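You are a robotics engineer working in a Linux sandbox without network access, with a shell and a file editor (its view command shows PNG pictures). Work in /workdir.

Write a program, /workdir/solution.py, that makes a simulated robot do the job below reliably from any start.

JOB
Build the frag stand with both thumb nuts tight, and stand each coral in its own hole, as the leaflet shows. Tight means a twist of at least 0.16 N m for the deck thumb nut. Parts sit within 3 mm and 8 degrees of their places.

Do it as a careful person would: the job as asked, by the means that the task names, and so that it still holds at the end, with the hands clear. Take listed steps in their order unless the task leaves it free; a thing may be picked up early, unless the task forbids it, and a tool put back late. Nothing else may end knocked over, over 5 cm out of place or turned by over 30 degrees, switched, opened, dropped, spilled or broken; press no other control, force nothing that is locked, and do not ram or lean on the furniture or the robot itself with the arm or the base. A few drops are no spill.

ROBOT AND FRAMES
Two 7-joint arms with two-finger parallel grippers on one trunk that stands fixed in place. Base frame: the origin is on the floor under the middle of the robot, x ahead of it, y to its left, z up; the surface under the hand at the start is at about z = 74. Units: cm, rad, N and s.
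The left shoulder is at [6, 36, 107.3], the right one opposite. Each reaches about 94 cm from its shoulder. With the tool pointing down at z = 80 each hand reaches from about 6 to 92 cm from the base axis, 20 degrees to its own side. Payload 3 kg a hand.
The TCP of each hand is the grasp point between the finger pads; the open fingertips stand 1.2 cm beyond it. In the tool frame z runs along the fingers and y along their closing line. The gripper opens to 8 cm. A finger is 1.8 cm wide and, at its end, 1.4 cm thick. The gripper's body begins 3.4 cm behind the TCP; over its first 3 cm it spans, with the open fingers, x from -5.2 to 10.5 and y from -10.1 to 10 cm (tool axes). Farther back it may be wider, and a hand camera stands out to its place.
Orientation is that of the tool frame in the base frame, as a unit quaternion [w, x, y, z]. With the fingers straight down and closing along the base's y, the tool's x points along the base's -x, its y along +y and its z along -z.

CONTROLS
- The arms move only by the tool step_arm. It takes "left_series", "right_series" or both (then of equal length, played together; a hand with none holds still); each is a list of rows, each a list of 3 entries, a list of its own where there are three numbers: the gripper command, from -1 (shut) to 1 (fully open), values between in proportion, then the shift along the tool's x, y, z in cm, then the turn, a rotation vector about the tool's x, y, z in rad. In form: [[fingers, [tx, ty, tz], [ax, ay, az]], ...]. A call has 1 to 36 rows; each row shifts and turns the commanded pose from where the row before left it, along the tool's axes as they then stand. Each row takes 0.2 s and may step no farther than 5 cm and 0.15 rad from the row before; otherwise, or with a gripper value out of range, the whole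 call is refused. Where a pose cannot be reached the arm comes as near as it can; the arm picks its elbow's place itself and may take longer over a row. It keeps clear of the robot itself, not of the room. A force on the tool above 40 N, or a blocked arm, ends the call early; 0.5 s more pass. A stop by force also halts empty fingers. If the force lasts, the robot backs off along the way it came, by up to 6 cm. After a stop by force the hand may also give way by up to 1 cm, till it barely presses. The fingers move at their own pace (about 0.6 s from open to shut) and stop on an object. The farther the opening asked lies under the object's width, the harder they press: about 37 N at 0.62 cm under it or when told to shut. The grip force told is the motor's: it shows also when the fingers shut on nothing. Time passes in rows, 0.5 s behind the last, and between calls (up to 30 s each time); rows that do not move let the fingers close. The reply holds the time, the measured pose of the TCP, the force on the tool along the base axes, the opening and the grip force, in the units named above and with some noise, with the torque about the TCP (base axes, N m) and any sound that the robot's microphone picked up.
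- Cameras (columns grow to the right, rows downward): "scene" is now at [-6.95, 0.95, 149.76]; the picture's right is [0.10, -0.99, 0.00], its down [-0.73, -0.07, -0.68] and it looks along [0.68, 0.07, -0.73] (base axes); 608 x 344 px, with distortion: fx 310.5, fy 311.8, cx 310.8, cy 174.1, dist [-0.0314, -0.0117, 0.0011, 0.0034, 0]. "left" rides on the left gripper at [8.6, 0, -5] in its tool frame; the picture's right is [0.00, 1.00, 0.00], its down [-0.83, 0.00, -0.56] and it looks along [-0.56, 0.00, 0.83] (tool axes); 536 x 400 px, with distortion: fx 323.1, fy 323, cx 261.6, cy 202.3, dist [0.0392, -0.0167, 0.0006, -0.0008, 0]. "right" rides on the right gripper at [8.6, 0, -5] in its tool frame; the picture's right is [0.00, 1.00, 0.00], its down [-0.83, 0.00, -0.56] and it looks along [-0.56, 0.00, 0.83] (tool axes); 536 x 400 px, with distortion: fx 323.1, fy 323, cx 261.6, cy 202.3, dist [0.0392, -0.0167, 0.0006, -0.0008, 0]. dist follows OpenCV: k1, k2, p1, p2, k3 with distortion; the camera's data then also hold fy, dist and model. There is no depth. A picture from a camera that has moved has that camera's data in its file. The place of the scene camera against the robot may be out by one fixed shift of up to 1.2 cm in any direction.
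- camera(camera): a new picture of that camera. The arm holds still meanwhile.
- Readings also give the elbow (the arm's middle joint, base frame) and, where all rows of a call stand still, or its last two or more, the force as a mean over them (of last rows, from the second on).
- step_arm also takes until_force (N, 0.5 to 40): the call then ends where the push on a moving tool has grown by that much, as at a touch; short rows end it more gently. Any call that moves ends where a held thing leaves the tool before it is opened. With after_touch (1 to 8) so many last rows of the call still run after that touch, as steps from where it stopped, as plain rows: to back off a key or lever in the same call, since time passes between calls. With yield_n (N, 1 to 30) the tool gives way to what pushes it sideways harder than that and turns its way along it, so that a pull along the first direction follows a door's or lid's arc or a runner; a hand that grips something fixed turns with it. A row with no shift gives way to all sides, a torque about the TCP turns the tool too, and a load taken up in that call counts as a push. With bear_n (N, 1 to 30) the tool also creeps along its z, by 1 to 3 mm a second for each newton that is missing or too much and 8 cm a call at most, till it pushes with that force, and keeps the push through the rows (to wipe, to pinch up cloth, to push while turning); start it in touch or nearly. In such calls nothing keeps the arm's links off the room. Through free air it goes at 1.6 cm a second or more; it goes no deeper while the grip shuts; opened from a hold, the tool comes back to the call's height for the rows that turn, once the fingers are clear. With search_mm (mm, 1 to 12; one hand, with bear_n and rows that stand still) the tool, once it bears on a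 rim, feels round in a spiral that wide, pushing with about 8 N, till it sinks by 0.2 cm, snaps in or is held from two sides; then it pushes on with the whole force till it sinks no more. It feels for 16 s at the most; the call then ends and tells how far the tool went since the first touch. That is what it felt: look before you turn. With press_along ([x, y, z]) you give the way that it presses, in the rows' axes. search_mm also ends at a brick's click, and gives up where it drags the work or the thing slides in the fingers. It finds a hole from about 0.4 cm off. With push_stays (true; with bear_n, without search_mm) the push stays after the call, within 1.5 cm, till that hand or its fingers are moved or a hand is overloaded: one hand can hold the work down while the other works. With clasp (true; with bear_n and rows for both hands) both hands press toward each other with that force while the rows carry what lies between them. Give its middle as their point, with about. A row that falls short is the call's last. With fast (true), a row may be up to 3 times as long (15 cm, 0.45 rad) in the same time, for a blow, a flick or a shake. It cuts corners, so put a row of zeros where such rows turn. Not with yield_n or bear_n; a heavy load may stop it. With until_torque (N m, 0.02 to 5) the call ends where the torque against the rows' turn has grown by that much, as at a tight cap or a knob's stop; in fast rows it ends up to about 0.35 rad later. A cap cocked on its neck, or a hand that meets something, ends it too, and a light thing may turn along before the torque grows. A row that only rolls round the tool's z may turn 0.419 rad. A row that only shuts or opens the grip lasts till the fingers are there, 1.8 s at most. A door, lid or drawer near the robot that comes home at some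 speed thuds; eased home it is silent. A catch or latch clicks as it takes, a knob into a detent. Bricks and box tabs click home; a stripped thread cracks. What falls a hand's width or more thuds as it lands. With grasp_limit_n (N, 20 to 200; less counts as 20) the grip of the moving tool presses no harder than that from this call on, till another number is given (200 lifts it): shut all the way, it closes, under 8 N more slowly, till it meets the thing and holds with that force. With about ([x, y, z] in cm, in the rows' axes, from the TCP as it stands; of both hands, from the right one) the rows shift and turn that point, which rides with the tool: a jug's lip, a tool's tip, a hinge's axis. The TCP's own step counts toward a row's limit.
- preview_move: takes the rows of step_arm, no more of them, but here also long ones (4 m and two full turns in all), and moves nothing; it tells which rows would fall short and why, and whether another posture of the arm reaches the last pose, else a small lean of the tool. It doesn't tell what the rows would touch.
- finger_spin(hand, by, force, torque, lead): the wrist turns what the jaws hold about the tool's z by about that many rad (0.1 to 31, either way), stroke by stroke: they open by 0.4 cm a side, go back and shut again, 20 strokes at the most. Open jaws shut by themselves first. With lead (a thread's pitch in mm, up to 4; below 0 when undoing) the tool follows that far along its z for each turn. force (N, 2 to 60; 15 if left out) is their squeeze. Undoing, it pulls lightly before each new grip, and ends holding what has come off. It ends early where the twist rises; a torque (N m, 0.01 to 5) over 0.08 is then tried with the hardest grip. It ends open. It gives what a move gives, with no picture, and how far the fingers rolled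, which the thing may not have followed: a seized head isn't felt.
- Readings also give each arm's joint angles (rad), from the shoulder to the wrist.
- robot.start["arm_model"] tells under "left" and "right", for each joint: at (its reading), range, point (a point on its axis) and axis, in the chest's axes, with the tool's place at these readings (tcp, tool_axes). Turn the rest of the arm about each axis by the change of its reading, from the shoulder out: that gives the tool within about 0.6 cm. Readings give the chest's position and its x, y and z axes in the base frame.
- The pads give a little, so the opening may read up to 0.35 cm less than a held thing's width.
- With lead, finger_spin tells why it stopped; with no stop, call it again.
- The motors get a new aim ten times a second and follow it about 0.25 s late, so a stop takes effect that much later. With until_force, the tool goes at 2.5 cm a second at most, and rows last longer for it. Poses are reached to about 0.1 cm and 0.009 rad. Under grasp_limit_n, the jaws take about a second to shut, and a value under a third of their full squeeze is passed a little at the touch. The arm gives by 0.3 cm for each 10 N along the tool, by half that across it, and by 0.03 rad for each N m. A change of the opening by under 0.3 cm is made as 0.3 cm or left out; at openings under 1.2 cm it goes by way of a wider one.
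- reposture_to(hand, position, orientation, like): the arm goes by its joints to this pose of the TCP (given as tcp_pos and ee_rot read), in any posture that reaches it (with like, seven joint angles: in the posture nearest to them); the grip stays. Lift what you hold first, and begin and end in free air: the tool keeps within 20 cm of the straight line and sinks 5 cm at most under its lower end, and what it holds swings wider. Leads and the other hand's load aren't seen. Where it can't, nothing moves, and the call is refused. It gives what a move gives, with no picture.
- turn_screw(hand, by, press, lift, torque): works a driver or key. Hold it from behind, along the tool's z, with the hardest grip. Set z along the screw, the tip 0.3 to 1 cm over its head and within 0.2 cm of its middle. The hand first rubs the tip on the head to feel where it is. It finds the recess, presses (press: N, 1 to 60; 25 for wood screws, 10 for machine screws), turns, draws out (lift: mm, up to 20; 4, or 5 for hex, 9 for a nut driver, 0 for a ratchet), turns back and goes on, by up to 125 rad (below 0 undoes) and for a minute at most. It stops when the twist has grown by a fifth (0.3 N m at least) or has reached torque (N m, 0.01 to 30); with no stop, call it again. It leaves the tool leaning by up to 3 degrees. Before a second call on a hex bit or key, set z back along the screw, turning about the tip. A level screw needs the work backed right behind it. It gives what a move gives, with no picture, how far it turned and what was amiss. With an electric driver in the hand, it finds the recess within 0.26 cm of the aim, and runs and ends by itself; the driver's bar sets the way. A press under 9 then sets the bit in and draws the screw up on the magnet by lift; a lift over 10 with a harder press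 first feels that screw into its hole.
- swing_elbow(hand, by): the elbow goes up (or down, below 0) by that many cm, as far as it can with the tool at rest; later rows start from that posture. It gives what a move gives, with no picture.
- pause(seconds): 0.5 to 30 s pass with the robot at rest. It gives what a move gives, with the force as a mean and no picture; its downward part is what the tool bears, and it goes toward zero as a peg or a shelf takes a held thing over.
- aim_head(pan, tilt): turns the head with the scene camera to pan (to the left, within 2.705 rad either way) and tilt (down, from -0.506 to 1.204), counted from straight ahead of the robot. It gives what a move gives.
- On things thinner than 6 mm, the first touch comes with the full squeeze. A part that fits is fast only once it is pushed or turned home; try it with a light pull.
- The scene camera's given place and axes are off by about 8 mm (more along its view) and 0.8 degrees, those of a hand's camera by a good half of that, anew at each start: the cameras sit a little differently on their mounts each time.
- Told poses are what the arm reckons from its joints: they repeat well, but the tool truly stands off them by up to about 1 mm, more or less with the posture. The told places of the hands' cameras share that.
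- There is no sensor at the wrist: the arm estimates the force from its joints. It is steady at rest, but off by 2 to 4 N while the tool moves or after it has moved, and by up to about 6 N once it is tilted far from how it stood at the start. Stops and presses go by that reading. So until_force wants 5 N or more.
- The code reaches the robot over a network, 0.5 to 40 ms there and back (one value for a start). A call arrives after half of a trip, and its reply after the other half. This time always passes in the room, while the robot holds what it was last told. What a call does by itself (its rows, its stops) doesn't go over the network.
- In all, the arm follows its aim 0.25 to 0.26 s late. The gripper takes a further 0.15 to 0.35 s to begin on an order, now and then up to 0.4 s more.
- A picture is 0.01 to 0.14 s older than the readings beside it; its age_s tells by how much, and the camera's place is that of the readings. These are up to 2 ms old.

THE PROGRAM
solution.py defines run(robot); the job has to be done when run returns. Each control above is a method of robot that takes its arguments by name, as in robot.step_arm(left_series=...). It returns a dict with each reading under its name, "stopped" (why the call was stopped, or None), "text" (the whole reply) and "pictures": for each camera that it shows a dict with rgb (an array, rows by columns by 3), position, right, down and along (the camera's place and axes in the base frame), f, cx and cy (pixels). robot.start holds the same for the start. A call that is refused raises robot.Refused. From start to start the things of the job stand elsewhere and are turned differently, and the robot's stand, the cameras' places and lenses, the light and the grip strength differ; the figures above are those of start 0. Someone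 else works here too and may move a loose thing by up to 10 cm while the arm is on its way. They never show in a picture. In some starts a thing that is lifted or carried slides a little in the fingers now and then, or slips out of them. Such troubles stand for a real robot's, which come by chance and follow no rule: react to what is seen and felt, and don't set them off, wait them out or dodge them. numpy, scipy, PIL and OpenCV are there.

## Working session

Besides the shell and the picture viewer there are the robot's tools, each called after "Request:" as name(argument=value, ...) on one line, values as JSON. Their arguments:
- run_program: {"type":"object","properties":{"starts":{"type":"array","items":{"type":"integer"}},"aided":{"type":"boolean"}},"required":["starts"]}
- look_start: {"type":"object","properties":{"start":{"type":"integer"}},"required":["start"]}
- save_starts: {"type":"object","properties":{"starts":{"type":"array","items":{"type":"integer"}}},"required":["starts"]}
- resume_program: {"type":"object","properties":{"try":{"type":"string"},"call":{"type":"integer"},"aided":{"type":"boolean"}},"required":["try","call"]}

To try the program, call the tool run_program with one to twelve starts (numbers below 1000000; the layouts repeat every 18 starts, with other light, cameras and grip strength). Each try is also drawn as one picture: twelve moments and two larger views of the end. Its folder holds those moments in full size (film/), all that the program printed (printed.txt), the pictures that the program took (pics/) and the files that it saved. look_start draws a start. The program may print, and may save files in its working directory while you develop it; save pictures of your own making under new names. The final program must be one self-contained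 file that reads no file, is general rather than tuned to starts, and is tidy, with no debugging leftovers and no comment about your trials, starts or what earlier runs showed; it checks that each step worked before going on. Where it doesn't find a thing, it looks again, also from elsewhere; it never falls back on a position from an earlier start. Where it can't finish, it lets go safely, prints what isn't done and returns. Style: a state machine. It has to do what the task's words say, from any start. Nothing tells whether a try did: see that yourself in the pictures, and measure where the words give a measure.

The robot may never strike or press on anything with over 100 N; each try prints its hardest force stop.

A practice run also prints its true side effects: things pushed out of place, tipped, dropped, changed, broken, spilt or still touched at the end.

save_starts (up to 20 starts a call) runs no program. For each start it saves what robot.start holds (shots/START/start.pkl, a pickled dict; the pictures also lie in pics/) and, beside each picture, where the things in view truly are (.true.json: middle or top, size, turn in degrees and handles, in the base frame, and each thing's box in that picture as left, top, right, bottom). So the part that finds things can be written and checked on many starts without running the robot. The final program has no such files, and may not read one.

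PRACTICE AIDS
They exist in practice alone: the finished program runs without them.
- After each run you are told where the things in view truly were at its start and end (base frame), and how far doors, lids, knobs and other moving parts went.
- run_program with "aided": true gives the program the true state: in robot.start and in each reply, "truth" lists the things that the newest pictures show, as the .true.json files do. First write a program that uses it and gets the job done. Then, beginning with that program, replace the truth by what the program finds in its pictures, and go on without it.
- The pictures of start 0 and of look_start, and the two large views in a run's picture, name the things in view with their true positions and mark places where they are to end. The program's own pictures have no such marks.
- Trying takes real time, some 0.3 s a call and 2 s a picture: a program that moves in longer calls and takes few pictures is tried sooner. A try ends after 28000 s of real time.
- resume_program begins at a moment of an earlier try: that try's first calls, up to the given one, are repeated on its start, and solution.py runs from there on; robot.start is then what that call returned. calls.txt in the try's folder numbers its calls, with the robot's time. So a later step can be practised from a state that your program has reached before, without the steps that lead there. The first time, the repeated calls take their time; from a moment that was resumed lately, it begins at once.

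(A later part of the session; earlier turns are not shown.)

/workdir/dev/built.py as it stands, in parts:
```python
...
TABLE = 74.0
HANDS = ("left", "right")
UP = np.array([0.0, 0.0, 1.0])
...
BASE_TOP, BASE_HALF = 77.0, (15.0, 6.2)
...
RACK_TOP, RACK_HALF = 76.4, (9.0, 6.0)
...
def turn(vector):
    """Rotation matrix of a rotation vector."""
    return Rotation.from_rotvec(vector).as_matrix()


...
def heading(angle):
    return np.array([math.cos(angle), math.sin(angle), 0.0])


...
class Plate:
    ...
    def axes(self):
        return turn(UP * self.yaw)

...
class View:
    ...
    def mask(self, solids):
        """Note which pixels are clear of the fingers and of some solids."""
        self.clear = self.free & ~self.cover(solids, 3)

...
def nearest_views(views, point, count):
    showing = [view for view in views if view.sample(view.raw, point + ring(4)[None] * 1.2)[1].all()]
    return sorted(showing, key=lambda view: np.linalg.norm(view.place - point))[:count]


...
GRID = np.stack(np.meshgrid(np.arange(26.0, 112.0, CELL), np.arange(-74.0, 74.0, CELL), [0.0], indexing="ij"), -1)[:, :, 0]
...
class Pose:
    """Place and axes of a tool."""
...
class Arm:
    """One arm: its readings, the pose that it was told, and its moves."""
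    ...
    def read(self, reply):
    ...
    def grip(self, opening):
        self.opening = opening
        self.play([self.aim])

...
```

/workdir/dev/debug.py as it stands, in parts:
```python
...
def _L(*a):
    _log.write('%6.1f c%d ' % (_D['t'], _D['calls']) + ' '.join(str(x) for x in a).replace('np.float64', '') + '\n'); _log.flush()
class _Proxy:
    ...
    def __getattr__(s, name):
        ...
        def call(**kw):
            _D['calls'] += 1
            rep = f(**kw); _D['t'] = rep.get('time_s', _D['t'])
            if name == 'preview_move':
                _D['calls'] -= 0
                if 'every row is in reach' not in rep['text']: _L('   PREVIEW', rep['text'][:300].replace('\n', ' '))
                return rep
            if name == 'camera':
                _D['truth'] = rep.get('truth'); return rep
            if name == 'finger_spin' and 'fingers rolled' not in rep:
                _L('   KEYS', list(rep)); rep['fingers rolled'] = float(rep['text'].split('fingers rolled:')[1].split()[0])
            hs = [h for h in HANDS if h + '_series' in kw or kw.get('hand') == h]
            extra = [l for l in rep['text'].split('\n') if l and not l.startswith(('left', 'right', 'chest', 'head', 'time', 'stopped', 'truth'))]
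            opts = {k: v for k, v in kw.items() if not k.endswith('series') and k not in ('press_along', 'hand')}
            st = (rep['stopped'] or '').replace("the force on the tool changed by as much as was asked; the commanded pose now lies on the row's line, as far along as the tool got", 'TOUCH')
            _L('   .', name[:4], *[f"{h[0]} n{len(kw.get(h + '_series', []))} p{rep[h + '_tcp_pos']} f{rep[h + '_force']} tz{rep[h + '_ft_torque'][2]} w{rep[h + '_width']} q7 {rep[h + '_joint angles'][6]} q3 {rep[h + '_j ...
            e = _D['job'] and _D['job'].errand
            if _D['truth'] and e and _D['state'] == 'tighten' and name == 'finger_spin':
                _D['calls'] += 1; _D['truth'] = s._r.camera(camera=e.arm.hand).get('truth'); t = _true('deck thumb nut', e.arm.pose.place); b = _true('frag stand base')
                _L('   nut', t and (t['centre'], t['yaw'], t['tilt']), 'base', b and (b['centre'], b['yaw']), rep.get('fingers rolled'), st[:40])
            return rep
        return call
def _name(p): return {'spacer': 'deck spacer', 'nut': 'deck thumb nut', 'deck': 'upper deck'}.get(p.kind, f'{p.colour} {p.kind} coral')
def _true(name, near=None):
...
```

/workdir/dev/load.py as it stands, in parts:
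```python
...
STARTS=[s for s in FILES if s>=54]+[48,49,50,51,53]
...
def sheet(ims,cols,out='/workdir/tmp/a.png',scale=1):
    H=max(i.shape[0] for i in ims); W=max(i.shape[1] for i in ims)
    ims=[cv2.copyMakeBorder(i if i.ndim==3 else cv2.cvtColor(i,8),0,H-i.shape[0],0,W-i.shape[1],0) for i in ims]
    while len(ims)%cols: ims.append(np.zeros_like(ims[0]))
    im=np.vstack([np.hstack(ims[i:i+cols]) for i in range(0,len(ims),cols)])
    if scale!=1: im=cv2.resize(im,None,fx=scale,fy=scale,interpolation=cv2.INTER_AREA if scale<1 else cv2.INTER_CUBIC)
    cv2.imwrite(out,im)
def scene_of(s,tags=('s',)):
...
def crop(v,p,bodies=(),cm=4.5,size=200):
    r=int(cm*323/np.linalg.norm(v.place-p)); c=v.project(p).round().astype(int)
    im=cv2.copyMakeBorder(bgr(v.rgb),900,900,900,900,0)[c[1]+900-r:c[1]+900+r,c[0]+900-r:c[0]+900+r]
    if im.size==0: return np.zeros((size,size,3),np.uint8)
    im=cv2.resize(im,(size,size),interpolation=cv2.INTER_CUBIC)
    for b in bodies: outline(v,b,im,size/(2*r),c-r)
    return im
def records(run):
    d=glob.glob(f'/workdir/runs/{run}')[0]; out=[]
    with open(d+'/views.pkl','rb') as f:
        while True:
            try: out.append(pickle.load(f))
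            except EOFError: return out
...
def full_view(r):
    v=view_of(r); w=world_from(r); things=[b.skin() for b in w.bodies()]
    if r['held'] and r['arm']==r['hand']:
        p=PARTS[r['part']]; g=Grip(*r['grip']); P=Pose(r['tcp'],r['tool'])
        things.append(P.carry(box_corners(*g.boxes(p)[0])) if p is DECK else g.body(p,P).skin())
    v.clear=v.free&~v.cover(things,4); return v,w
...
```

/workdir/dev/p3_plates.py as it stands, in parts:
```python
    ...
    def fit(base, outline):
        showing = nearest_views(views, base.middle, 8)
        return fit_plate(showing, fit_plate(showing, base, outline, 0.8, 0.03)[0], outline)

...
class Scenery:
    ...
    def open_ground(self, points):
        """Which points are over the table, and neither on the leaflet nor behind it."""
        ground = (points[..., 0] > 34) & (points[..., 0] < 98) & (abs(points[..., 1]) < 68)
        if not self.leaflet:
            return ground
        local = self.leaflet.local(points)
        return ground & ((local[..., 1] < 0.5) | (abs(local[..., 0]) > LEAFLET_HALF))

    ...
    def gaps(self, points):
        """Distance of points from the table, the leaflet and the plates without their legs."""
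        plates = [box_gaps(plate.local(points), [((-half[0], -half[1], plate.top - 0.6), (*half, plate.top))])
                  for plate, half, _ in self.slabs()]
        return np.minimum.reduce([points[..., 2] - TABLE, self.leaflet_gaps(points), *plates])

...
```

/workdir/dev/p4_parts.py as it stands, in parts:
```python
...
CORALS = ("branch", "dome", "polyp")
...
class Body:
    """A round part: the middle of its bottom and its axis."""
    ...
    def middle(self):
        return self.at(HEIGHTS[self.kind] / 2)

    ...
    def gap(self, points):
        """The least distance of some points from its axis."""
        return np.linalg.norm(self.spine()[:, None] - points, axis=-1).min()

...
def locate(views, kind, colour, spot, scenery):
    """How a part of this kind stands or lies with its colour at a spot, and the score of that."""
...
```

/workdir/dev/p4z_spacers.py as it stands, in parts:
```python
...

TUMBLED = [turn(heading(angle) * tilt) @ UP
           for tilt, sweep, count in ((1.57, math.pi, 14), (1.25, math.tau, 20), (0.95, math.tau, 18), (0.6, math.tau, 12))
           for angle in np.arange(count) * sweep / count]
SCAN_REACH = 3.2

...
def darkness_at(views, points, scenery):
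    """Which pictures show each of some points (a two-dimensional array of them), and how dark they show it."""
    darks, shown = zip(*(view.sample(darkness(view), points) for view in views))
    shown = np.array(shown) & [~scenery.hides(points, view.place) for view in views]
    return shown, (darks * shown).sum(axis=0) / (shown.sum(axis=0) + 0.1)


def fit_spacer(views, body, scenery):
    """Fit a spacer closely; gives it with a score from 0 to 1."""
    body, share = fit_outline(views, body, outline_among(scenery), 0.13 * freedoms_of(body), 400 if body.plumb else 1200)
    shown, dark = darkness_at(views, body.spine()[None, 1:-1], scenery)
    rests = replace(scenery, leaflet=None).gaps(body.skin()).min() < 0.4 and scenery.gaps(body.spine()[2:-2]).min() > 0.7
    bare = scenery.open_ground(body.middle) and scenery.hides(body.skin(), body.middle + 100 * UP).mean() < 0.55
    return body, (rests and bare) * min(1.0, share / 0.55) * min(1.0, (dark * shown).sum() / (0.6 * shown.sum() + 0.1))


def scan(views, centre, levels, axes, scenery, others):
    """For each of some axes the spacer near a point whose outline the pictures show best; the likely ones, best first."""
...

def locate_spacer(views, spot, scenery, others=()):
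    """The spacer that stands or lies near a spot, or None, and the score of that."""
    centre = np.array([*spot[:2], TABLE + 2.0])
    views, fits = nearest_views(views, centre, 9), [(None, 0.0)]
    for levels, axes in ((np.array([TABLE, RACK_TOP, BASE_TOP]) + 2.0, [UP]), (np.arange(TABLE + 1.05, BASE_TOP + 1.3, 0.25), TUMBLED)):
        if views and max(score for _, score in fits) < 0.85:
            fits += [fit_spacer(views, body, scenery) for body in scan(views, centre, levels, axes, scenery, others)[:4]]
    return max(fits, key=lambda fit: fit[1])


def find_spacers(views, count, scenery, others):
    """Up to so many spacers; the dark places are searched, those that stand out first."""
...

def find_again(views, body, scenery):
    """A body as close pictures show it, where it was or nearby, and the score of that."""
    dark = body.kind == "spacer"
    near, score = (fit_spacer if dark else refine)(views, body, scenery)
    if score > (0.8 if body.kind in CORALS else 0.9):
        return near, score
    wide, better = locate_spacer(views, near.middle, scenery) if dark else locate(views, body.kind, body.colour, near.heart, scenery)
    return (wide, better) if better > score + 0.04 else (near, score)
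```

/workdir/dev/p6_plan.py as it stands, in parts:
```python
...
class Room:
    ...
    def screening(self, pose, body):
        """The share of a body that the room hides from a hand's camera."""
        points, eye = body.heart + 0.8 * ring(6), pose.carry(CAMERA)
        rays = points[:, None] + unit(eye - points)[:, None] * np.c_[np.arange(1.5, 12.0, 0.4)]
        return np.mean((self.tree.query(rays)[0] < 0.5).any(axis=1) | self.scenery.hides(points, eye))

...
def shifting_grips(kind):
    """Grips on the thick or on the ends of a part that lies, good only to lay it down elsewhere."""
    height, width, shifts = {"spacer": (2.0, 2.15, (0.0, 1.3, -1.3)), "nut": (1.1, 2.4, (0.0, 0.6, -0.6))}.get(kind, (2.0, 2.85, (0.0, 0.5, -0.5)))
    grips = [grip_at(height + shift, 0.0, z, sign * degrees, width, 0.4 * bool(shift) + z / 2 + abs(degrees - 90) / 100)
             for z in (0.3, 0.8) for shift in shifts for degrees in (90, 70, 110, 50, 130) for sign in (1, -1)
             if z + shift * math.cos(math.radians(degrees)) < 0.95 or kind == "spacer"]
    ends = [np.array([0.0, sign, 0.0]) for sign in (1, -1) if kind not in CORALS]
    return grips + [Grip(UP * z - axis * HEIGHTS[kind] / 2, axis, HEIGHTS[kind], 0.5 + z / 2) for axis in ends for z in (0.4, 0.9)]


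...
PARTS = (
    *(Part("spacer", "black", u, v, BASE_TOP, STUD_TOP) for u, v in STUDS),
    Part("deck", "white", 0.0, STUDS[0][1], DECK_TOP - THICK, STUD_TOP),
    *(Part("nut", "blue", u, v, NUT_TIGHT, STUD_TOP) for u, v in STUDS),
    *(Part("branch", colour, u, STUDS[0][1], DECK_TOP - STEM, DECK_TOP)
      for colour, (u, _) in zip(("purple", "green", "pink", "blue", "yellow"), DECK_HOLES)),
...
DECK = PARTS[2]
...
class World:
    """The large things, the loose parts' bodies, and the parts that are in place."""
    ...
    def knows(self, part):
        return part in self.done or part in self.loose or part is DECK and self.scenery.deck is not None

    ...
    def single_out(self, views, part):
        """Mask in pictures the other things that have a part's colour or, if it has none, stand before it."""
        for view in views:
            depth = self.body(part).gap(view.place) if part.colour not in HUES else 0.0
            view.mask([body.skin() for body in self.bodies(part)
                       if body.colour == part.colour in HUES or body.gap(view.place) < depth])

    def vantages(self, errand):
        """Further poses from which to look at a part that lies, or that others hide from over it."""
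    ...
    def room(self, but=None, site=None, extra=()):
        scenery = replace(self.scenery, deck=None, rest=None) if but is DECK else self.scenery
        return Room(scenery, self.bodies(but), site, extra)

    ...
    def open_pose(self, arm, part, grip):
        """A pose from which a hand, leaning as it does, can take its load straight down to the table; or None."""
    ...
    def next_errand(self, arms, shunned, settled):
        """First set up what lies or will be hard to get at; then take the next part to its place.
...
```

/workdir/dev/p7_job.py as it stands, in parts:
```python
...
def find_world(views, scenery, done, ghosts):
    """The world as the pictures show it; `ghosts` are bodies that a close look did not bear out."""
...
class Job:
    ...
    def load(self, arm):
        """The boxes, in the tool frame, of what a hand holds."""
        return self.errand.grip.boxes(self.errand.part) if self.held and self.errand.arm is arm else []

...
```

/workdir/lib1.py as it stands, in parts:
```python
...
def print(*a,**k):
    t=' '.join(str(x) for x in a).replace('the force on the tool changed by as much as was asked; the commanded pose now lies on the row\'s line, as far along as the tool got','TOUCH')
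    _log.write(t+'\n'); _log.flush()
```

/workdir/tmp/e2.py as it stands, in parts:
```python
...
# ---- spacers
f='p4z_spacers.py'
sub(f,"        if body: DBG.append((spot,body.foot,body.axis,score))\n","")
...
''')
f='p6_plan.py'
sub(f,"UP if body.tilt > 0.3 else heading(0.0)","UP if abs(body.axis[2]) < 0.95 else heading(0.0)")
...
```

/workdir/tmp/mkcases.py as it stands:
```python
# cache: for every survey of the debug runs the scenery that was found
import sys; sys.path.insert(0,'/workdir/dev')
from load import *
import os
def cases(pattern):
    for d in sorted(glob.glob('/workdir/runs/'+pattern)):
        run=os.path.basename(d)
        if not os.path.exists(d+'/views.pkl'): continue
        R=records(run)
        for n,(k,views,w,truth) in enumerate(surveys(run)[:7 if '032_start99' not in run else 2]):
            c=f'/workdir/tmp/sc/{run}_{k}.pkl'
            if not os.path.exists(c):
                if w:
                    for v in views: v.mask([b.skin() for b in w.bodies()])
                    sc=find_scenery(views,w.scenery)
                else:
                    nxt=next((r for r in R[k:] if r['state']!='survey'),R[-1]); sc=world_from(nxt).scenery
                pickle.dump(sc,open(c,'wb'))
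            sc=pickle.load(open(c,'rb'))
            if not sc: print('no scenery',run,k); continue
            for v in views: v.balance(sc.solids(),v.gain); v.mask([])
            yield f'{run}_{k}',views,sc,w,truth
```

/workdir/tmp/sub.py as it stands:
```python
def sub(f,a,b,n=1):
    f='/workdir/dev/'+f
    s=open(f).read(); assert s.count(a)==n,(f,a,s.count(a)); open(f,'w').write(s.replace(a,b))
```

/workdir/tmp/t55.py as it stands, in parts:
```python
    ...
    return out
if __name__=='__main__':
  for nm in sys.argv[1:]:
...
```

```bash
cd /workdir/tmp && python3 - <<'E'
from sub import sub
sub('p6_plan.py',' < 0.95 or kind == "spacer"]',' < 0.95]')
E
cat > t59.py <<'E'
from mkcases import *
NAME=lambda p:{'spacer':'deck spacer','nut':'deck thumb nut'}.get(p.kind,f'{p.colour} {p.kind} coral')
def report(name,W,truth,t0):
    bad=[]; worst=0
    for p,b in W.loose.items():
        T=truth.get(NAME(p),[]); T=T if isinstance(T,list) else [T]
        if not T: continue
        t=min(T,key=lambda t:np.linalg.norm(b.middle-t['centre'])); e=np.linalg.norm((b.middle-t['centre'])[:2])
        if e>.45 or abs(math.degrees(b.tilt)-t['tilt'])>12 and not(p.kind=='spacer' and abs(180-math.degrees(b.tilt)-t['tilt'])<12): bad.append((str(p),round(e,2),round(math.degrees(b.tilt)),t['tilt'],len(T)))
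        elif p.kind=='spacer': worst=max(worst,e)
    print(name,'done',len(W.done),'missing',[str(p) for p in PARTS if not W.knows(p)],'bad',bad,'spacer err %.2f'%worst,'%.0fs'%(time.time()-t0),flush=True)
if __name__=='__main__':
  if sys.argv[1]=='init':
    for s in STARTS:
        views,truth,sc=scene_of(s); t0=time.time()
        report(s,find_world(views,sc,set(),[]),truth,t0)
  else:
    for pat in sys.argv[1:]:
      for name,views,sc,w,truth in cases(pat):
        if not w: continue
        t0=time.time(); W=find_world(views,sc,w.done,[]); report(name,W,truth,t0)
        pickle.dump((W.scenery,{PARTS.index(p):b for p,b in W.loose.items()},[PARTS.index(p) for p in W.done]),open(f'/workdir/tmp/sc/W{name}.pkl','wb'))
E
export OMP_NUM_THREADS=1 OPENBLAS_NUM_THREADS=1; (timeout 570 python3 t59.py init > c0.log 2>&1 &);  timeout 570 python3 t59.py '032*' '02[3-9]*' > c1.log 2>&1; cat c0.log c1.log | sed 's/np.float64//g'
```

```text
54 done 0 missing [] bad [] spacer err 0.04 29s
55 done 0 missing [] bad [('blue nut', (52.99), 0, 0, 1)] spacer err 0.05 19s
56 done 0 missing [] bad [('blue nut', (75.89), 0, 0, 1)] spacer err 0.15 36s
57 done 0 missing [] bad [('blue nut', (75.0), 0, 0, 1)] spacer err 0.06 25s
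58 done 0 missing [] bad [] spacer err 0.07 25s
59 done 0 missing [] bad [('blue nut', (75.42), 0, 0, 1)] spacer err 0.11 17s
60 done 0 missing [] bad [('blue nut', (42.72), 0, 0, 1)] spacer err 0.09 45s
61 done 0 missing [] bad [('blue nut', (63.25), 0, 0, 1)] spacer err 0.07 23s
62 done 0 missing [] bad [('blue nut', (69.4), 0, 0, 1)] spacer err 0.14 20s
63 done 0 missing [] bad [('blue nut', (49.75), 0, 0, 1)] spacer err 0.07 59s
64 done 0 missing [] bad [('blue nut', (63.27), 0, 0, 1)] spacer err 0.07 18s
65 done 0 missing [] bad [] spacer err 0.13 14s
48 done 0 missing [] bad [('blue nut', (54.41), 0, 0, 1)] spacer err 0.11 19s
49 done 0 missing [] bad [('blue nut', (51.94), 0, 0, 1), ('black spacer', (55.98), 77, 0, 2)] spacer err 0.01 22s
50 done 0 missing [] bad [('blue nut', (20.04), 0, 0, 1), ('black spacer', (39.25), 59, 0, 2)] spacer err 0.15 12s
51 done 0 missing [] bad [('blue nut', (74.61), 0, 0, 1), ('black spacer', (10.58), 74, 0, 2)] spacer err 0.12 25s
53 done 0 missing [] bad [('blue nut', (30.5), 0, 0, 1), ('black spacer', (45.54), 76, 0, 2)] spacer err 0.05 26s
032_start101_22 done 0 missing [] bad [('blue nut', (76.14), 0, 0, 1)] spacer err 0.05 34s
032_start101_48 done 0 missing [] bad [('blue nut', (76.16), 0, 0, 1)] spacer err 0.07 87s
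032_start91_22 done 0 missing [] bad [('blue nut', (53.02), 0, 0, 1)] spacer err 0.04 26s
032_start91_48 done 0 missing [] bad [('blue nut', (53.0), 0, 0, 1)] spacer err 0.06 38s
032_start91_84 done 2 missing [] bad [('blue nut', (53.01), 0, 0, 1)] spacer err 0.00 12s
032_start91_107 done 3 missing [] bad [('blue nut', (47.52), 0, 180, 1)] spacer err 0.00 19s
032_start92_30 done 0 missing [] bad [('blue nut', (75.68), 0, 0, 1)] spacer err 0.12 39s
032_start92_50 done 0 missing [] bad [('blue nut', (75.67), 0, 0, 1)] spacer err 0.10 41s
032_start94_26 done 0 missing [] bad [('blue nut', (56.98), 0, 0, 1)] spacer err 0.06 29s
032_start94_61 done 1 missing [] bad [('blue nut', (56.97), 0, 0, 1)] spacer err 0.04 24s
032_start94_84 done 2 missing [] bad [('blue nut', (56.95), 0, 0, 1)] spacer err 0.00 10s
032_start94_107 done 3 missing [] bad [('blue nut', (56.87), 0, 0, 1)] spacer err 0.00 13s
032_start94_125 done 3 missing [] bad [('blue nut', (42.79), 0, 0, 1)] spacer err 0.00 18s
032_start95_26 done 0 missing [] bad [('blue nut', (75.34), 0, 0, 1)] spacer err 0.09 18s
032_start95_51 done 0 missing [] bad [('blue nut', (75.34), 0, 0, 1)] spacer err 0.14 28s
032_start95_87 done 2 missing [] bad [('blue nut', (75.38), 0, 0, 1)] spacer err 0.00 11s
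032_start95_110 done 3 missing [] bad [('blue nut', (70.27), 0, 0, 1)] spacer err 0.00 14s
032_start95_128 done 3 missing [] bad [('blue nut', (70.32), 0, 0, 1)] spacer err 0.00 16s
032_start96_22 done 1 missing [] bad [] spacer err 0.04 11s
032_start96_40 done 1 missing [] bad [] spacer err 0.06 35s
032_start97_22 done 0 missing [] bad [('blue nut', (63.23), 0, 0, 1)] spacer err 0.10 31s
```

```bash
cd /workdir/tmp && cat > t60.py <<'E'
from mkcases import *
ims=[]
for s in (49,50,51,53):
    views,truth,sc=scene_of(s); print(s,len(views))
    for v in views: v.mask([])
    F=find_spacers(views,2,sc,[])
    print([(b.middle,round(b.tilt,2),round(fit_spacer(nearest_views(views,b.middle,9),b,sc)[1],2),len(nearest_views(views,b.middle,9))) for b in F])
    for t in truth['deck spacer']:
        c=np.array(t['centre']); b,score=locate_spacer(views,c,sc); vs=nearest_views(views,c,9)
        print('  true',c,len(vs),[round(np.linalg.norm(v.place-c)) for v in vs],b and (b.middle,b.tilt),score,[darkness_at(views,np.array([[[c[0],c[1],z]]]),sc)[1] for z in (75.1,76.2)])
        if not any(np.linalg.norm(f.middle-c)<.5 for f in F): ims+=([crop(v,c) for v in vs]+[np.zeros((200,200,3),np.uint8)]*3)[:3]
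    for f in F:
        if f.tilt>0: ims+=([crop(v,f.middle,[f]) for v in nearest_views(views,f.middle,9)]+[np.zeros((200,200,3),np.uint8)]*3)[:3]
sheet(ims,6)
E
python3 t60.py
```

```text
49 10
[(array([71.21, 18.1 , 76.  ]), 0.0, np.float64(1.0), 4), (array([ 45.51, -56.38,  75.79]), 1.34, np.float64(0.61), 1)]
  true [71.2 18.1 76. ] 4 [32, 35, 45, 48] (array([71.21, 18.09, 76.  ]), 0.0) 1.0 [array([[0.98]]), array([[0.98]])]
  true [45.  -0.4 76. ] 2 [34, 35] (array([45.01, -0.34, 76.  ]), 0.0) 1.0 [array([[0.95]]), array([[0.95]])]
50 10
[(array([62.33, 36.17, 76.  ]), 0.0, np.float64(1.0), 5), (array([76.3 , -2.75, 75.3 ]), 1.02, np.float64(0.46), 2)]
  true [62.4 36.3 76. ] 5 [33, 35, 36, 43, 43] (array([62.33, 36.16, 76.  ]), 0.0) 1.0 [array([[0.98]]), array([[0.98]])]
  true [ 62.  -39.3  76. ] 5 [32, 32, 37, 41, 43] (array([ 61.98, -39.37,  76.  ]), 0.0) 1.0 [array([[0.78]]), array([[0.78]])]
51 10
[(array([ 54.36, -46.71,  76.  ]), 0.0, np.float64(1.0), 3), (array([ 43.99, -48.48,  75.3 ]), 1.3, np.float64(0.53), 2)]
  true [47.7 -6.7 76. ] 1 [33] (array([47.71, -6.73, 76.  ]), 0.0) 1.0 [array([[0.91]]), array([[0.91]])]
  true [ 54.4 -46.6  76. ] 3 [31, 38, 42] (array([ 54.36, -46.71,  76.  ]), 0.0) 1.0 [array([[0.97]]), array([[0.97]])]
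53 10
[(array([47.96, 33.01, 76.  ]), 0.0, np.float64(1.0), 4), (array([ 46.02, -54.74,  75.28]), 1.32, np.float64(0.87), 1)]
  true [48. 33. 76.] 4 [34, 34, 37, 37] (array([47.96, 33.01, 76.  ]), 0.0) 1.0 [array([[0.98]]), array([[0.98]])]
  true [45.6 -9.2 76. ] 1 [31] (array([46.07, -8.8 , 75.29]), 1.2390466197303478) 0.6691186187170255 [array([[0.91]]), array([[0.91]])]
```

View /workdir/tmp/a.png

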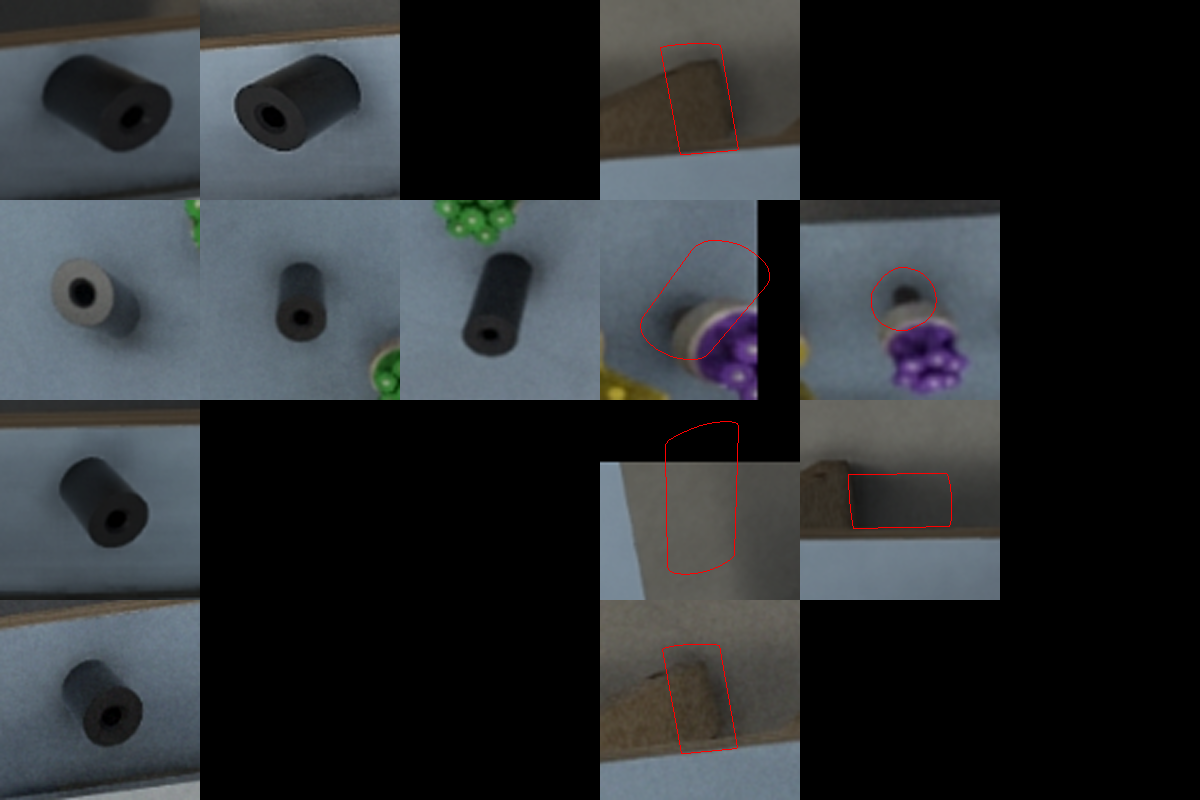

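```bash
cd /workdir/tmp && cat > t61.py <<'E'
from mkcases import *
l0=S.locate_spacer
def loc(views,spot,*a):
    r=l0(views,spot,*a); print('   ',spot[:2],r[0] and (r[0].middle,round(r[0].tilt,1)),round(r[1],2)); n.append(1)
    if len(n)>7: raise StopIteration
    return r
S.locate_spacer=loc; ims=[]
for s in (49,50,51,53):
    views,truth,sc=scene_of(s); print(s,[t['centre'] for t in truth['deck spacer']]); n=[]
    for v in views: v.mask([])
    try: find_spacers(views,2,sc,[])
    except StopIteration: pass
    ims.append((darkness_at(views,GRID+UP*76.2,sc)[1]*255).astype(np.uint8)[::-1,::-1])
sheet(ims,2,scale=1.5)
E
python3 t61.py
```

```text
49 [[71.2, 18.1, 76.0], [45.0, -0.4, 76.0]]
    [ 94.4 -62. ] None 0.0
    [47.6 15.2] (array([49.63, 15.19, 75.07]), 1.2) 0.57
    [70.8 18. ] (array([71.21, 18.1 , 76.  ]), 0.0) 1.0
    [ 98.  -64.8] None 0.0
    [72. -2.] None 0.0
    [56.8  7.2] None 0.0
    [57.2  2. ] None 0.0
    [75.6  0. ] None 0.0
50 [[62.4, 36.3, 76.0], [62.0, -39.3, 76.0]]
    [62.4 36.4] (array([62.33, 36.17, 76.  ]), 0.0) 1.0
    [73.6  0.8] (array([76.3 , -2.75, 75.3 ]), 1.0) 0.83
51 [[47.7, -6.7, 76.0], [54.4, -46.6, 76.0]]
    [ 54.8 -46.8] (array([ 54.36, -46.71,  76.  ]), 0.0) 1.0
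    [79.2  5.6] (array([79.37,  5.64, 75.04]), 1.3) 0.46
    [70.8  4.8] (array([69.02,  5.97, 75.35]), 0.6) 0.27
    [55.6  5.6] (array([54.15,  6.5 , 75.32]), 0.9) 0.3
    [ 54. -24.] None 0.0
    [54.  13.2] (array([52.92, 13.29, 76.54]), 0.6) 0.32
    [ 44.4 -66.8] None 0.0
    [52.   0.8] (array([53.68, -0.83, 77.8 ]), 1.1) 0.12
53 [[48.0, 33.0, 76.0], [45.6, -9.2, 76.0]]
    [41.2 -4.4] None 0.0
    [46.8 16. ] (array([48.43, 16.37, 75.06]), 1.0) 0.66
    [47.6 33.2] (array([47.96, 33.01, 76.  ]), 0.0) 1.0
    [ 77.6 -25.2] None 0.0
    [ 56.8 -40.4] (array([ 56.65, -39.02,  75.54]), 0.9) 0.26
    [69.2 -9.6] None 0.0
    [80.4 -6.8] None 0.0
    [56.   1.2] (array([56.43,  0.09, 78.06]), 1.2) 0.35
```

View /workdir/tmp/a.png

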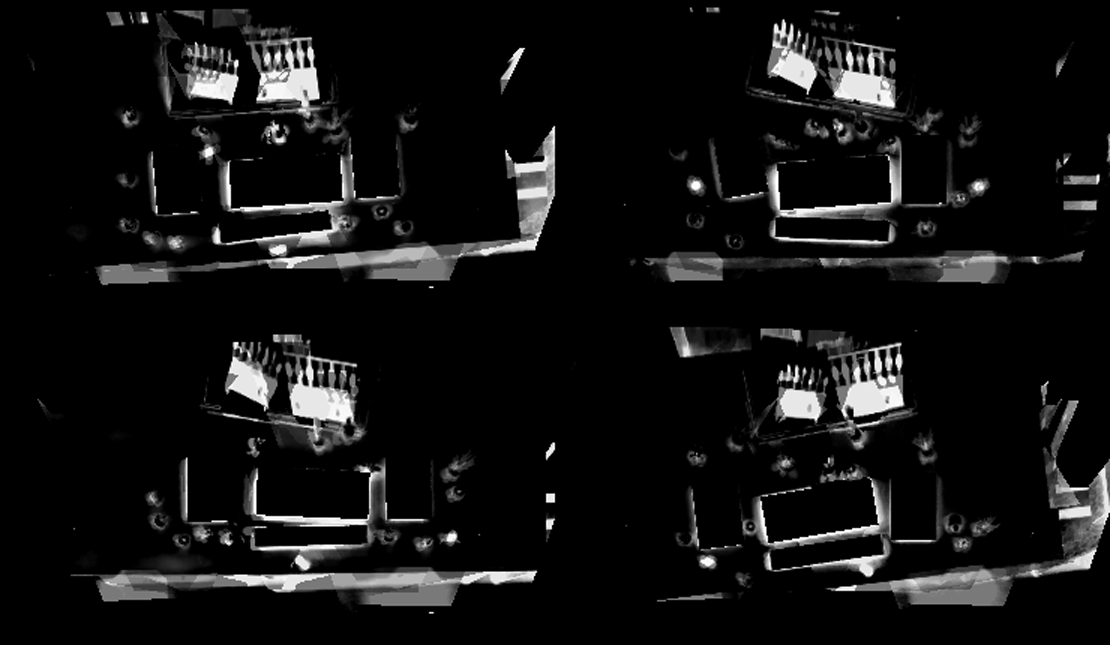

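```bash
cd /workdir/tmp && cat > e3.py <<'E'
from sub import sub
f='p4z_spacers.py'
a=open('/workdir/dev/'+f).read(); i=a.index('def locate_spacer('); j=a.index('def find_again(')
sub(f,a[i:j],'''def locate_spacer(views, spot, posture, scenery, others=()):
    """The spacer that is near a spot in a posture, or None, and the score of that."""
    centre = np.array([*spot[:2], TABLE + 2.0])
    views = nearest_views(views, centre, 9)
    fits = [fit_spacer(views, body, scenery) for body in (views and scan(views, centre, *posture, scenery, others))[:4]]
    return max(fits, key=lambda fit: fit[1], default=(None, 0.0))


def dark_spots(views, scenery):
    """The dark places on the table, those that stand out first."""
    promise = np.zeros(GRID.shape[:2])
    for places in (GRID + UP * z for z in (TABLE + 1.1, TABLE + 2.2, BASE_TOP + 1.0)):
        dark = ndimage.uniform_filter(darkness_at(views, places, scenery)[1], 3)
        likely = (dark > 0.6) & (scenery.gaps(places) > 0.9) & scenery.open_ground(places)
        promise = np.maximum(promise, likely * (1 + dark - ndimage.gaussian_filter(dark, 5)))
    while promise.any():
        spot = GRID[np.unravel_index(promise.argmax(), promise.shape)]
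        promise[abs(GRID - spot).max(axis=2) < SCAN_REACH - 0.6] = 0
        yield spot


def find_spacers(views, count, scenery, others):
    """Up to so many spacers: first those that stand, then those that lie."""
    for view in views:
        view.mask([])
    fits = []
    for posture, spot in itertools.product((STANDING, TUMBLED), itertools.islice(dark_spots(views, scenery), 90)):
        body, score = locate_spacer(views, spot, posture, scenery, others)
        rivals = [fit for fit in fits if body and fit[0].gap(body.middle) < 1.8]
        if score > max([0.55] + [fit[1] for fit in rivals]):
            fits = [fit for fit in fits if fit[0].gap(body.middle) >= 1.8] + [(body, score)]
        if sum(score > 0.75 for _, score in fits) >= count:
            break
    return [body for body, _ in sorted(fits, key=lambda fit: -fit[1])[:count]]


''')
sub(f,'''TUMBLED = [turn(heading(angle) * tilt) @ UP
           for tilt, sweep, count in ((1.57, math.pi, 14), (1.25, math.tau, 20), (0.95, math.tau, 18), (0.6, math.tau, 12))
           for angle in np.arange(count) * sweep / count]
''','''# Postures: the heights that the middle may have, and the axes.
STANDING = (np.array([TABLE, RACK_TOP, BASE_TOP]) + 2.0, [UP])
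TUMBLED = (np.arange(TABLE + 1.05, BASE_TOP + 1.3, 0.25),
           [turn(heading(angle) * tilt) @ UP
            for tilt, sweep, count in ((1.57, math.pi, 14), (1.25, math.tau, 20), (0.95, math.tau, 18), (0.6, math.tau, 12))
            for angle in np.arange(count) * sweep / count])
''')
sub(f,'''    return body, (rests and bare) * min(1.0, share / 0.55) * min(1.0, (dark * shown).sum() / (0.6 * shown.sum() + 0.1))''',
'''    signs = share / 0.55, (dark * shown).sum() / (0.6 * shown.sum() + 0.1), body.plumb + (1 + shown.any(axis=2).sum()) / 4
    return body, (rests and bare) * np.minimum(signs, 1.0).prod()''')
sub(f,'''    wide, better = locate_spacer(views, near.middle, scenery) if dark else locate(views, body.kind, body.colour, near.heart, scenery)
''','''    fits = ([locate_spacer(views, near.middle, posture, scenery) for posture in (STANDING, TUMBLED)] if dark
            else [locate(views, body.kind, body.colour, near.heart, scenery)])
    wide, better = max(fits, key=lambda fit: fit[1])
''')
E
python3 e3.py; sed -i "s/if e>.45 or/if p.kind=='nut' and len(T)<2 and e>15: continue\n        if e>.45 or/" t59.py
export OMP_NUM_THREADS=1 OPENBLAS_NUM_THREADS=1; (timeout 570 python3 t59.py init > c0.log 2>&1 &);  timeout 570 python3 t59.py '032_start101' '032_start9[1267]' '032_start9[45]' > c1.log 2>&1; cat c0.log c1.log | sed 's/np.float64//g'
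```

```text
54 done 0 missing [] bad [] spacer err 0.04 14s
55 done 0 missing [] bad [] spacer err 0.05 11s
56 done 0 missing [] bad [] spacer err 0.15 12s
57 done 0 missing [] bad [] spacer err 0.06 13s
58 done 0 missing [] bad [] spacer err 0.07 11s
59 done 0 missing [] bad [] spacer err 0.11 13s
60 done 0 missing [] bad [] spacer err 0.09 15s
61 done 0 missing [] bad [] spacer err 0.07 12s
62 done 0 missing [] bad [] spacer err 0.14 13s
63 done 0 missing [] bad [] spacer err 0.07 14s
64 done 0 missing [] bad [] spacer err 0.07 16s
65 done 0 missing [] bad [] spacer err 0.13 12s
48 done 0 missing [] bad [] spacer err 0.11 11s
49 done 0 missing [] bad [] spacer err 0.06 9s
50 done 0 missing [] bad [] spacer err 0.15 10s
51 done 0 missing [] bad [] spacer err 0.12 12s
53 done 0 missing [] bad [] spacer err 0.07 11s
032_start101_22 done 0 missing [] bad [] spacer err 0.05 35s
032_start101_48 done 0 missing [] bad [] spacer err 0.07 99s
032_start91_22 done 0 missing [] bad [] spacer err 0.04 29s
032_start91_48 done 0 missing [] bad [] spacer err 0.06 40s
032_start91_84 done 2 missing [] bad [] spacer err 0.00 11s
032_start91_107 done 3 missing [] bad [] spacer err 0.00 16s
032_start92_30 done 0 missing [] bad [] spacer err 0.12 41s
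032_start92_50 done 0 missing [] bad [] spacer err 0.10 42s
032_start96_22 done 1 missing [] bad [] spacer err 0.04 11s
032_start96_40 done 1 missing [] bad [] spacer err 0.06 34s
032_start97_22 done 0 missing [] bad [] spacer err 0.09 39s
032_start94_26 done 0 missing [] bad [] spacer err 0.06 31s
032_start94_61 done 1 missing [] bad [] spacer err 0.04 11s
032_start94_84 done 2 missing [] bad [] spacer err 0.00 9s
032_start94_107 done 3 missing [] bad [] spacer err 0.00 12s
032_start94_125 done 3 missing [] bad [] spacer err 0.00 13s
032_start95_26 done 0 missing [] bad [] spacer err 0.09 23s
032_start95_51 done 0 missing [] bad [] spacer err 0.14 35s
032_start95_87 done 2 missing [] bad [] spacer err 0.00 11s
032_start95_110 done 3 missing [] bad [] spacer err 0.00 14s
```

```bash
cd /workdir/tmp && cat > t62.py <<'E'
from t59 import *
import collections
res=collections.defaultdict(list)
for d in sorted(glob.glob('/workdir/runs/029*')+glob.glob('/workdir/runs/032*')+glob.glob('/workdir/runs/024*')):
    run=os.path.basename(d); R=records(run)[:330]; views=[]; last=None
    for n,r in enumerate(R):
        if r['state'] not in('approach','take'): views=[]; continue
        if r['state']=='approach' and last=='take': views=[]
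        last=r['state']
        p=PARTS[r['part']]
        if p is DECK or p.kind in CORALS and '029' not in run: continue
        v,w=full_view(r); views.append(v); b=Body(p.kind,p.colour,*r['body'])
        if not b.plumb and len(views)<3: continue
        w.single_out(views,p); f,score=find_again(views,b,w.scenery); t=tru(r,NAME(p),f.middle)
        if not t: continue
        e=np.linalg.norm((f.middle-t['centre'])[:2]); res[p.kind,f.plumb].append((e,score))
        if e>(.15 if p.kind!='branch' else .4) or score<.75: print(run,n,p,r['state'],len(views),'err %.2f score %.2f'%(e,score),round(math.degrees(f.tilt)),t['tilt'],'screen',w.room(p).screening(Pose(r['tcp'],r['tool']),b),flush=True)
for k,v in res.items(): v=np.array(v); print(k,len(v),np.percentile(v[:,0],(50,90)),np.percentile(v[:,1],(10,50)))
E
cat > t63.py <<'E'
from t59 import *
import collections
start=pickle.load(open('/workdir/shots/0/start.pkl','rb'))
rob=types.SimpleNamespace(start=dict(start,stopped=None)); arms=[Arm(rob,h) for h in HANDS]
for name in sys.argv[1:]:
    sc,loose,done=pickle.load(open(f'sc/W{name}.pkl','rb')); W=World(sc,{PARTS[k]:b for k,b in loose.items()},{PARTS[k] for k in done}); t0=time.time()
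    e=W.next_errand(arms,collections.defaultdict(list),{p for p,b in W.loose.items() if b.tilt==0})
    print(name,e and (str(e.part),e.arm.hand,e.grip.lean,e.grip.axis,e.grip.foot,'cost %.1f'%e.cost,e.pick.opening,'tilt %.1f'%e.body.tilt,'MEET' if e.meeting else 'SHIFT' if not e.seat else e.seat.final,len(W.vantages(e))),'%.0fs'%(time.time()-t0),flush=True)
    if e and not e.seat and not e.meeting:
        e.arm.pose=e.pick.pose; e.arm.width=e.grip.width; t0=time.time(); W.loose.pop(e.part); P=W.open_pose(e.arm,e.part,e.grip); print('   shed at',P and P.place,time.time()-t0)
E
export OMP_NUM_THREADS=1 OPENBLAS_NUM_THREADS=1; (timeout 570 python3 t63.py 032_start101_22 032_start101_48 032_start91_107 032_start92_30 032_start92_50 032_start96_40 032_start97_22 032_start94_26 032_start95_51 > c0.log 2>&1 &);  timeout 570 python3 t62.py > c1.log 2>&1; cat c0.log c1.log | sed 's/np.float64//g'
```

```text
032_start101_22 ('black spacer', 'left', -90, array([-1.,  0., -0.]), array([0.9 , 0.  , 0.75]), 'cost 1.0', 3.75, 'tilt 1.6', 'MEET', 2) 1s
032_start101_48 ('black spacer', 'left', 50, array([ 0.77,  0.  , -0.64]), array([-1.53,  0.  ,  1.59]), 'cost 3.2', 3.75, 'tilt 1.0', 'SHIFT', 2) 5s
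   shed at [47.   15.   83.62] 0.04424786567687988
032_start91_107 ('blue nut', 'left', 180, array([0., 0., 1.]), array([-0.  ,  0.  , -0.25]), 'cost 2.9', 4.0, 'tilt 3.1', 'MEET', 0) 2s
032_start92_30 ('black spacer', 'right', 180, array([0., 1., 0.]), array([ 0. , -2. ,  0.9]), 'cost 1.7', 5.6, 'tilt 1.6', 'SHIFT', 2) 4s
   shed at [ 50.   -27.    83.12] 0.046320438385009766
032_start92_50 ('black spacer', 'right', 180, array([0., 1., 0.]), array([ 0. , -2. ,  0.9]), 'cost 1.9', 5.6, 'tilt 1.6', 'SHIFT', 2) 4s
   shed at [ 50.   -27.    83.14] 0.04459810256958008
032_start96_40 ('green polyp coral', 'right', 130, array([0.77, 0.  , 0.64]), array([-1.92,  0.  , -0.81]), 'cost 1.4', 4.45, 'tilt 1.8', 'SHIFT', 2) 6s
   shed at [56.   21.   84.62] 0.0312807559967041
032_start97_22 ('purple polyp coral', 'right', -20, array([-0.34,  0.  , -0.94]), array([0.98, 0.  , 3.03]), 'cost 0.8', 4.45, 'tilt 0.0', False, 0) 14s
032_start94_26 ('black spacer', 'left', 50, array([ 0.77,  0.  , -0.64]), array([-1.53,  0.  ,  2.09]), 'cost 3.0', 3.75, 'tilt 0.7', 'SHIFT', 2) 4s
   shed at [53.   15.   84.35] 0.03219723701477051
032_start95_51 ('black spacer', 'left', -90, array([-1.,  0., -0.]), array([0.9 , 0.  , 0.75]), 'cost 1.0', 3.75, 'tilt 1.6', 'MEET', 2) 1s
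024_start75 58 blue nut approach 1 err 53.73 score 0.96 0 0 screen 0.0
024_start75 59 blue nut take 2 err 53.74 score 0.97 0 0 screen 0.0
024_start75 76 blue nut approach 1 err 56.51 score 0.88 91 0 screen 0.0
024_start75 77 blue nut take 2 err 56.53 score 0.92 90 0 screen 0.0
024_start75 84 blue nut approach 1 err 19.13 score 0.66 91 0 screen 0.5
024_start75 101 blue nut approach 1 err 19.15 score 0.63 88 0 screen 0.16666666666666666
024_start75 118 blue nut approach 1 err 18.90 score 0.66 88 0 screen 0.3333333333333333
024_start75 135 blue nut approach 1 err 19.15 score 0.62 0 0 screen 0.3333333333333333
024_start75 152 blue nut approach 1 err 18.91 score 0.66 89 0 screen 0.3333333333333333
024_start75 169 blue nut approach 1 err 19.10 score 0.60 0 0 screen 0.3333333333333333
024_start75 186 blue nut approach 1 err 19.00 score 0.88 89 0 screen 0.5
024_start85 35 blue nut approach 1 err 51.99 score 0.96 0 0 screen 0.0
024_start85 36 blue nut take 2 err 52.04 score 0.97 0 0 screen 0.0
024_start87 77 blue nut approach 1 err 53.03 score 0.96 0 0 screen 0.0
024_start87 78 blue nut approach 2 err 53.03 score 0.50 0 0 screen 0.0
024_start87 95 blue nut approach 1 err 55.74 score 0.94 0 0 screen 0.0
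024_start87 96 blue nut take 2 err 55.75 score 0.91 0 0 screen 0.0
029_start75 40 blue nut approach 1 err 55.11 score 0.96 0 0 screen 0.0
029_start75 41 blue nut take 2 err 55.10 score 0.97 0 0 screen 0.0
029_start75 70 red dome coral approach 1 err 0.18 score 0.94 0 0 screen 0.0
029_start75 71 red dome coral take 2 err 0.18 score 0.95 0 0 screen 0.0
029_start75 85 orange polyp coral approach 1 err 0.19 score 0.78 0 0 screen 0.0
029_start75 86 orange polyp coral take 2 err 0.19 score 0.78 0 0 screen 0.0
029_start75 95 purple polyp coral approach 1 err 0.46 score 0.91 0 0 screen 0.0
029_start75 96 purple polyp coral take 2 err 0.71 score 0.88 0 0 screen 0.0
029_start86 109 blue nut approach 1 err 31.08 score 0.96 0 0 screen 0.0
029_start86 110 blue nut take 2 err 31.05 score 0.96 0 0 screen 0.0
029_start86 140 red dome coral take 2 err 0.20 score 0.94 0 0 screen 0.0
029_start86 165 purple polyp coral take 2 err 0.15 score 0.90 0 0 screen 0.0
029_start87 37 yellow dome coral take 4 err 0.20 score 0.94 111 109 screen 0.0
029_start87 62 blue nut approach 1 err 52.41 score 0.95 0 0 screen 0.0
029_start87 63 blue nut take 2 err 52.40 score 0.97 0 0 screen 0.0
029_start87 121 teal dome coral take 2 err 0.17 score 0.93 0 0 screen 0.0
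029_start89 36 blue nut approach 1 err 30.52 score 0.95 0 0 screen 0.0
029_start89 115 purple polyp coral approach 1 err 0.25 score 0.80 0 0 screen 0.0
032_start101 46 black spacer approach 1 err 0.16 score 1.00 0 0 screen 0.0
032_start101 47 black spacer take 2 err 0.16 score 1.00 0 0 screen 0.0
032_start94 20 blue nut approach 1 err 63.65 score 0.95 0 0 screen 0.0
032_start94 21 blue nut take 2 err 63.64 score 0.97 0 0 screen 0.0
032_start94 44 black spacer approach 3 err 0.71 score 0.71 54 41 screen 0.0
032_start94 105 blue nut approach 1 err 0.19 score 0.95 0 0 screen 0.0
032_start94 146 blue nut approach 1 err 31.24 score 0.96 0 0 screen 0.0
032_start94 147 blue nut take 2 err 31.24 score 0.97 0 0 screen 0.0
032_start95 69 black spacer approach 3 err 0.18 score 0.83 90 90 screen 0.0
032_start95 70 black spacer take 4 err 0.15 score 0.84 91 90 screen 0.0
032_start95 149 blue nut approach 1 err 58.52 score 0.96 0 0 screen 0.0
032_start95 150 blue nut take 2 err 58.56 score 0.92 0 0 screen 0.0
032_start99 20 blue nut approach 1 err 49.65 score 0.00 0 0 screen 1.0
032_start99 51 blue nut approach 1 err 49.68 score 0.00 0 0 screen 1.0
032_start99 82 blue nut approach 1 err 49.73 score 0.00 0 0 screen 1.0
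032_start99 129 blue nut approach 1 err 49.66 score 0.00 0 0 screen 1.0
032_start99 160 blue nut approach 1 err 49.68 score 0.00 0 0 screen 1.0
032_start99 191 blue nut approach 1 err 49.69 score 0.00 0 0 screen 1.0
032_start99 238 blue nut approach 1 err 49.69 score 0.00 0 0 screen 1.0
032_start99 269 blue nut approach 1 err 49.69 score 0.00 0 0 screen 1.0
032_start99 300 blue nut approach 1 err 49.68 score 0.00 0 0 screen 1.0
('spacer', np.True_) 64 [0.07 0.13] [0.95 1.  ]
('nut', np.True_) 71 [ 0.14 55.1 ] [0.   0.95]
('nut', np.False_) 7 [19.13 56.51] [0.64 0.66]
('branch', np.True_) 42 [0.1  0.17] [0.86 0.89]
('dome', np.True_) 24 [0.1  0.18] [0.92 0.94]
('polyp', np.True_) 24 [0.11 0.24] [0.83 0.9 ]
('branch', np.False_) 6 [0.18 0.28] [0.79 0.86]
('dome', np.False_) 6 [0.11 0.16] [0.9  0.93]
('polyp', np.False_) 2 [0.07 0.08] [0.9 0.9]
('spacer', np.False_) 16 [0.11 0.17] [0.81 0.92]
```

```bash
cd /workdir/tmp && grep -A12 "pic 95 " ../runs/029_start75/log.txt | cut -c1-200 | head -30; cat > t64.py <<'E'
from t59 import *
ims=[]
for run,ns in (('029_start75',(95,96)),('032_start94',(42,43,44))):
    R=records(run); views=[]
    for n in ns: r=R[n]; v,w=full_view(r); views.append(v)
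    p=PARTS[r['part']]; b=Body(p.kind,p.colour,*r['body']); w.single_out(views,p); f,score=find_again(views,b,w.scenery); t=tru(r,NAME(p),f.middle)
    print(b.middle,b.tilt,f.middle,f.foot,score,t)
    ims+=[crop(v,f.middle,[f],size=300) for v in views]
    if p.kind=='spacer':
        c=np.array([*b.middle[:2],76.]); 
        for k in scan(views,c,*TUMBLED,w.scenery,())[:10]:
            g,s=fit_spacer(views,k,w.scenery); print(k.middle,k.tilt,g.middle,g.tilt,s)
sheet(ims,5)
E
python3 t64.py
```

```text
 722.6 c492    pic 95 left
 722.6 c492    sight ok score 0.91 err [0.41 0.23 0.  ] tilt 0/0 yaw 21.0
 722.6 c492 == take purple polyp coral
 725.3 c493    . step l n6 p[87.16, 36.49, 79.2] f[-1.9, -0.5, -2.3] tz-0.17 w4.44 q7 0.7 q3 -2.3 {'until_force': 10.0}  
 725.3 c494    pic 96 left
 725.3 c494    sight ok score 0.88 err [0.6  0.37 0.  ] tilt 0/0 yaw 21.0
 726.2 c495    . step l n1 p[87.42, 36.7, 78.46] f[-0.6, 0.6, -2.0] tz-0.21 w4.44 q7 0.682 q3 -2.3   
 726.9 c496    . step l n1 p[87.45, 36.6, 78.59] f[-0.3, 0.4, -2.5] tz-0.17 w4.44 q7 0.684 q3 -2.3   
 728.2 c497    . step l n4 p[87.42, 36.55, 77.1] f[0.1, 1.9, -2.0] tz-0.17 w4.44 q7 0.681 q3 -2.3 {'until_force': 8.0}  
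 729.9 c498    . step l n1 p[87.42, 36.55, 77.08] f[0.4, 1.6, -1.9] tz-0.17 w2.87 q7 0.674 q3 -2.3   
 729.9 c498 == lift purple polyp coral
 731.4 c499    . step l n5 p[87.39, 36.62, 79.52] f[-0.2, 1.3, -2.1] tz-0.23 w2.87 q7 0.684 q3 -2.3 {'until_force': 12.0}  
 732.3 c500    . step l n2 p[87.39, 36.62, 84.1] f[-1.0, 0.9, -2.8] tz-0.19 w2.87 q7 0.689 q3 -2.3   
[87.11 36.43 76.1 ] 0.0 [87.3  36.57 76.1 ] [87.3  36.57 74.  ] 0.8771296 {'name': 'purple polyp coral', 'centre': [86.7, 36.2, 76.1], 'size': [3.0, 3.0, 4.2], 'yaw': 21.0, 'tilt': 0, 'foot_top_z': [74.0, 78.2]}
[68.11 16.56 76.  ] 2.4274764126287502 [67.82 17.25 77.73] [67.99 18.87 76.57] 0.7095699862571433 {'name': 'deck spacer', 'centre': [68.1, 16.6, 76.2], 'size': [2.2, 2.1, 4.0], 'yaw': -168.0, 'tilt': 41, 'foot_top_z': [74.0, 78.4]}
[67.91 17.16 77.55] 0.9500000000000001 [67.81 17.12 77.53] 0.9704589125890123 0.6664475115662729
[68.11 16.16 75.55] 0.9500000000000001 [68.04 16.1  75.57] 0.9560908426827485 0.6919082223648464
[67.91 16.76 76.3 ] 1.25 [67.89 16.84 76.29] 1.2866861829198524 0.0
[67.51 16.96 77.55] 0.9500000000000001 [67.59 16.91 77.58] 0.9542507706056071 0.5125998981644287
[68.31 16.76 76.05] 1.25 [68.26 16.7  76.03] 1.2813006326146985 0.0
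[67.91 16.76 76.3 ] 1.57 [67.97 16.94 76.29] 1.5310992783879038 0.0
[67.71 17.16 77.3 ] 1.25 [67.76 17.15 77.31] 1.2555477073429135 0.0
[67.71 17.16 77.3 ] 1.57 [67.75 17.05 77.26] 1.5132666729723026 0.4394469718195885
[67.91 17.36 77.8 ] 0.6000000000000001 [67.86 17.41 77.77] 0.6294371947831068 0.394573099082828
[65.91 13.56 77.3 ] 0.6000000000000001 [66.04 13.5  77.3 ] 0.6671206656453337 0.41647385699048073
```

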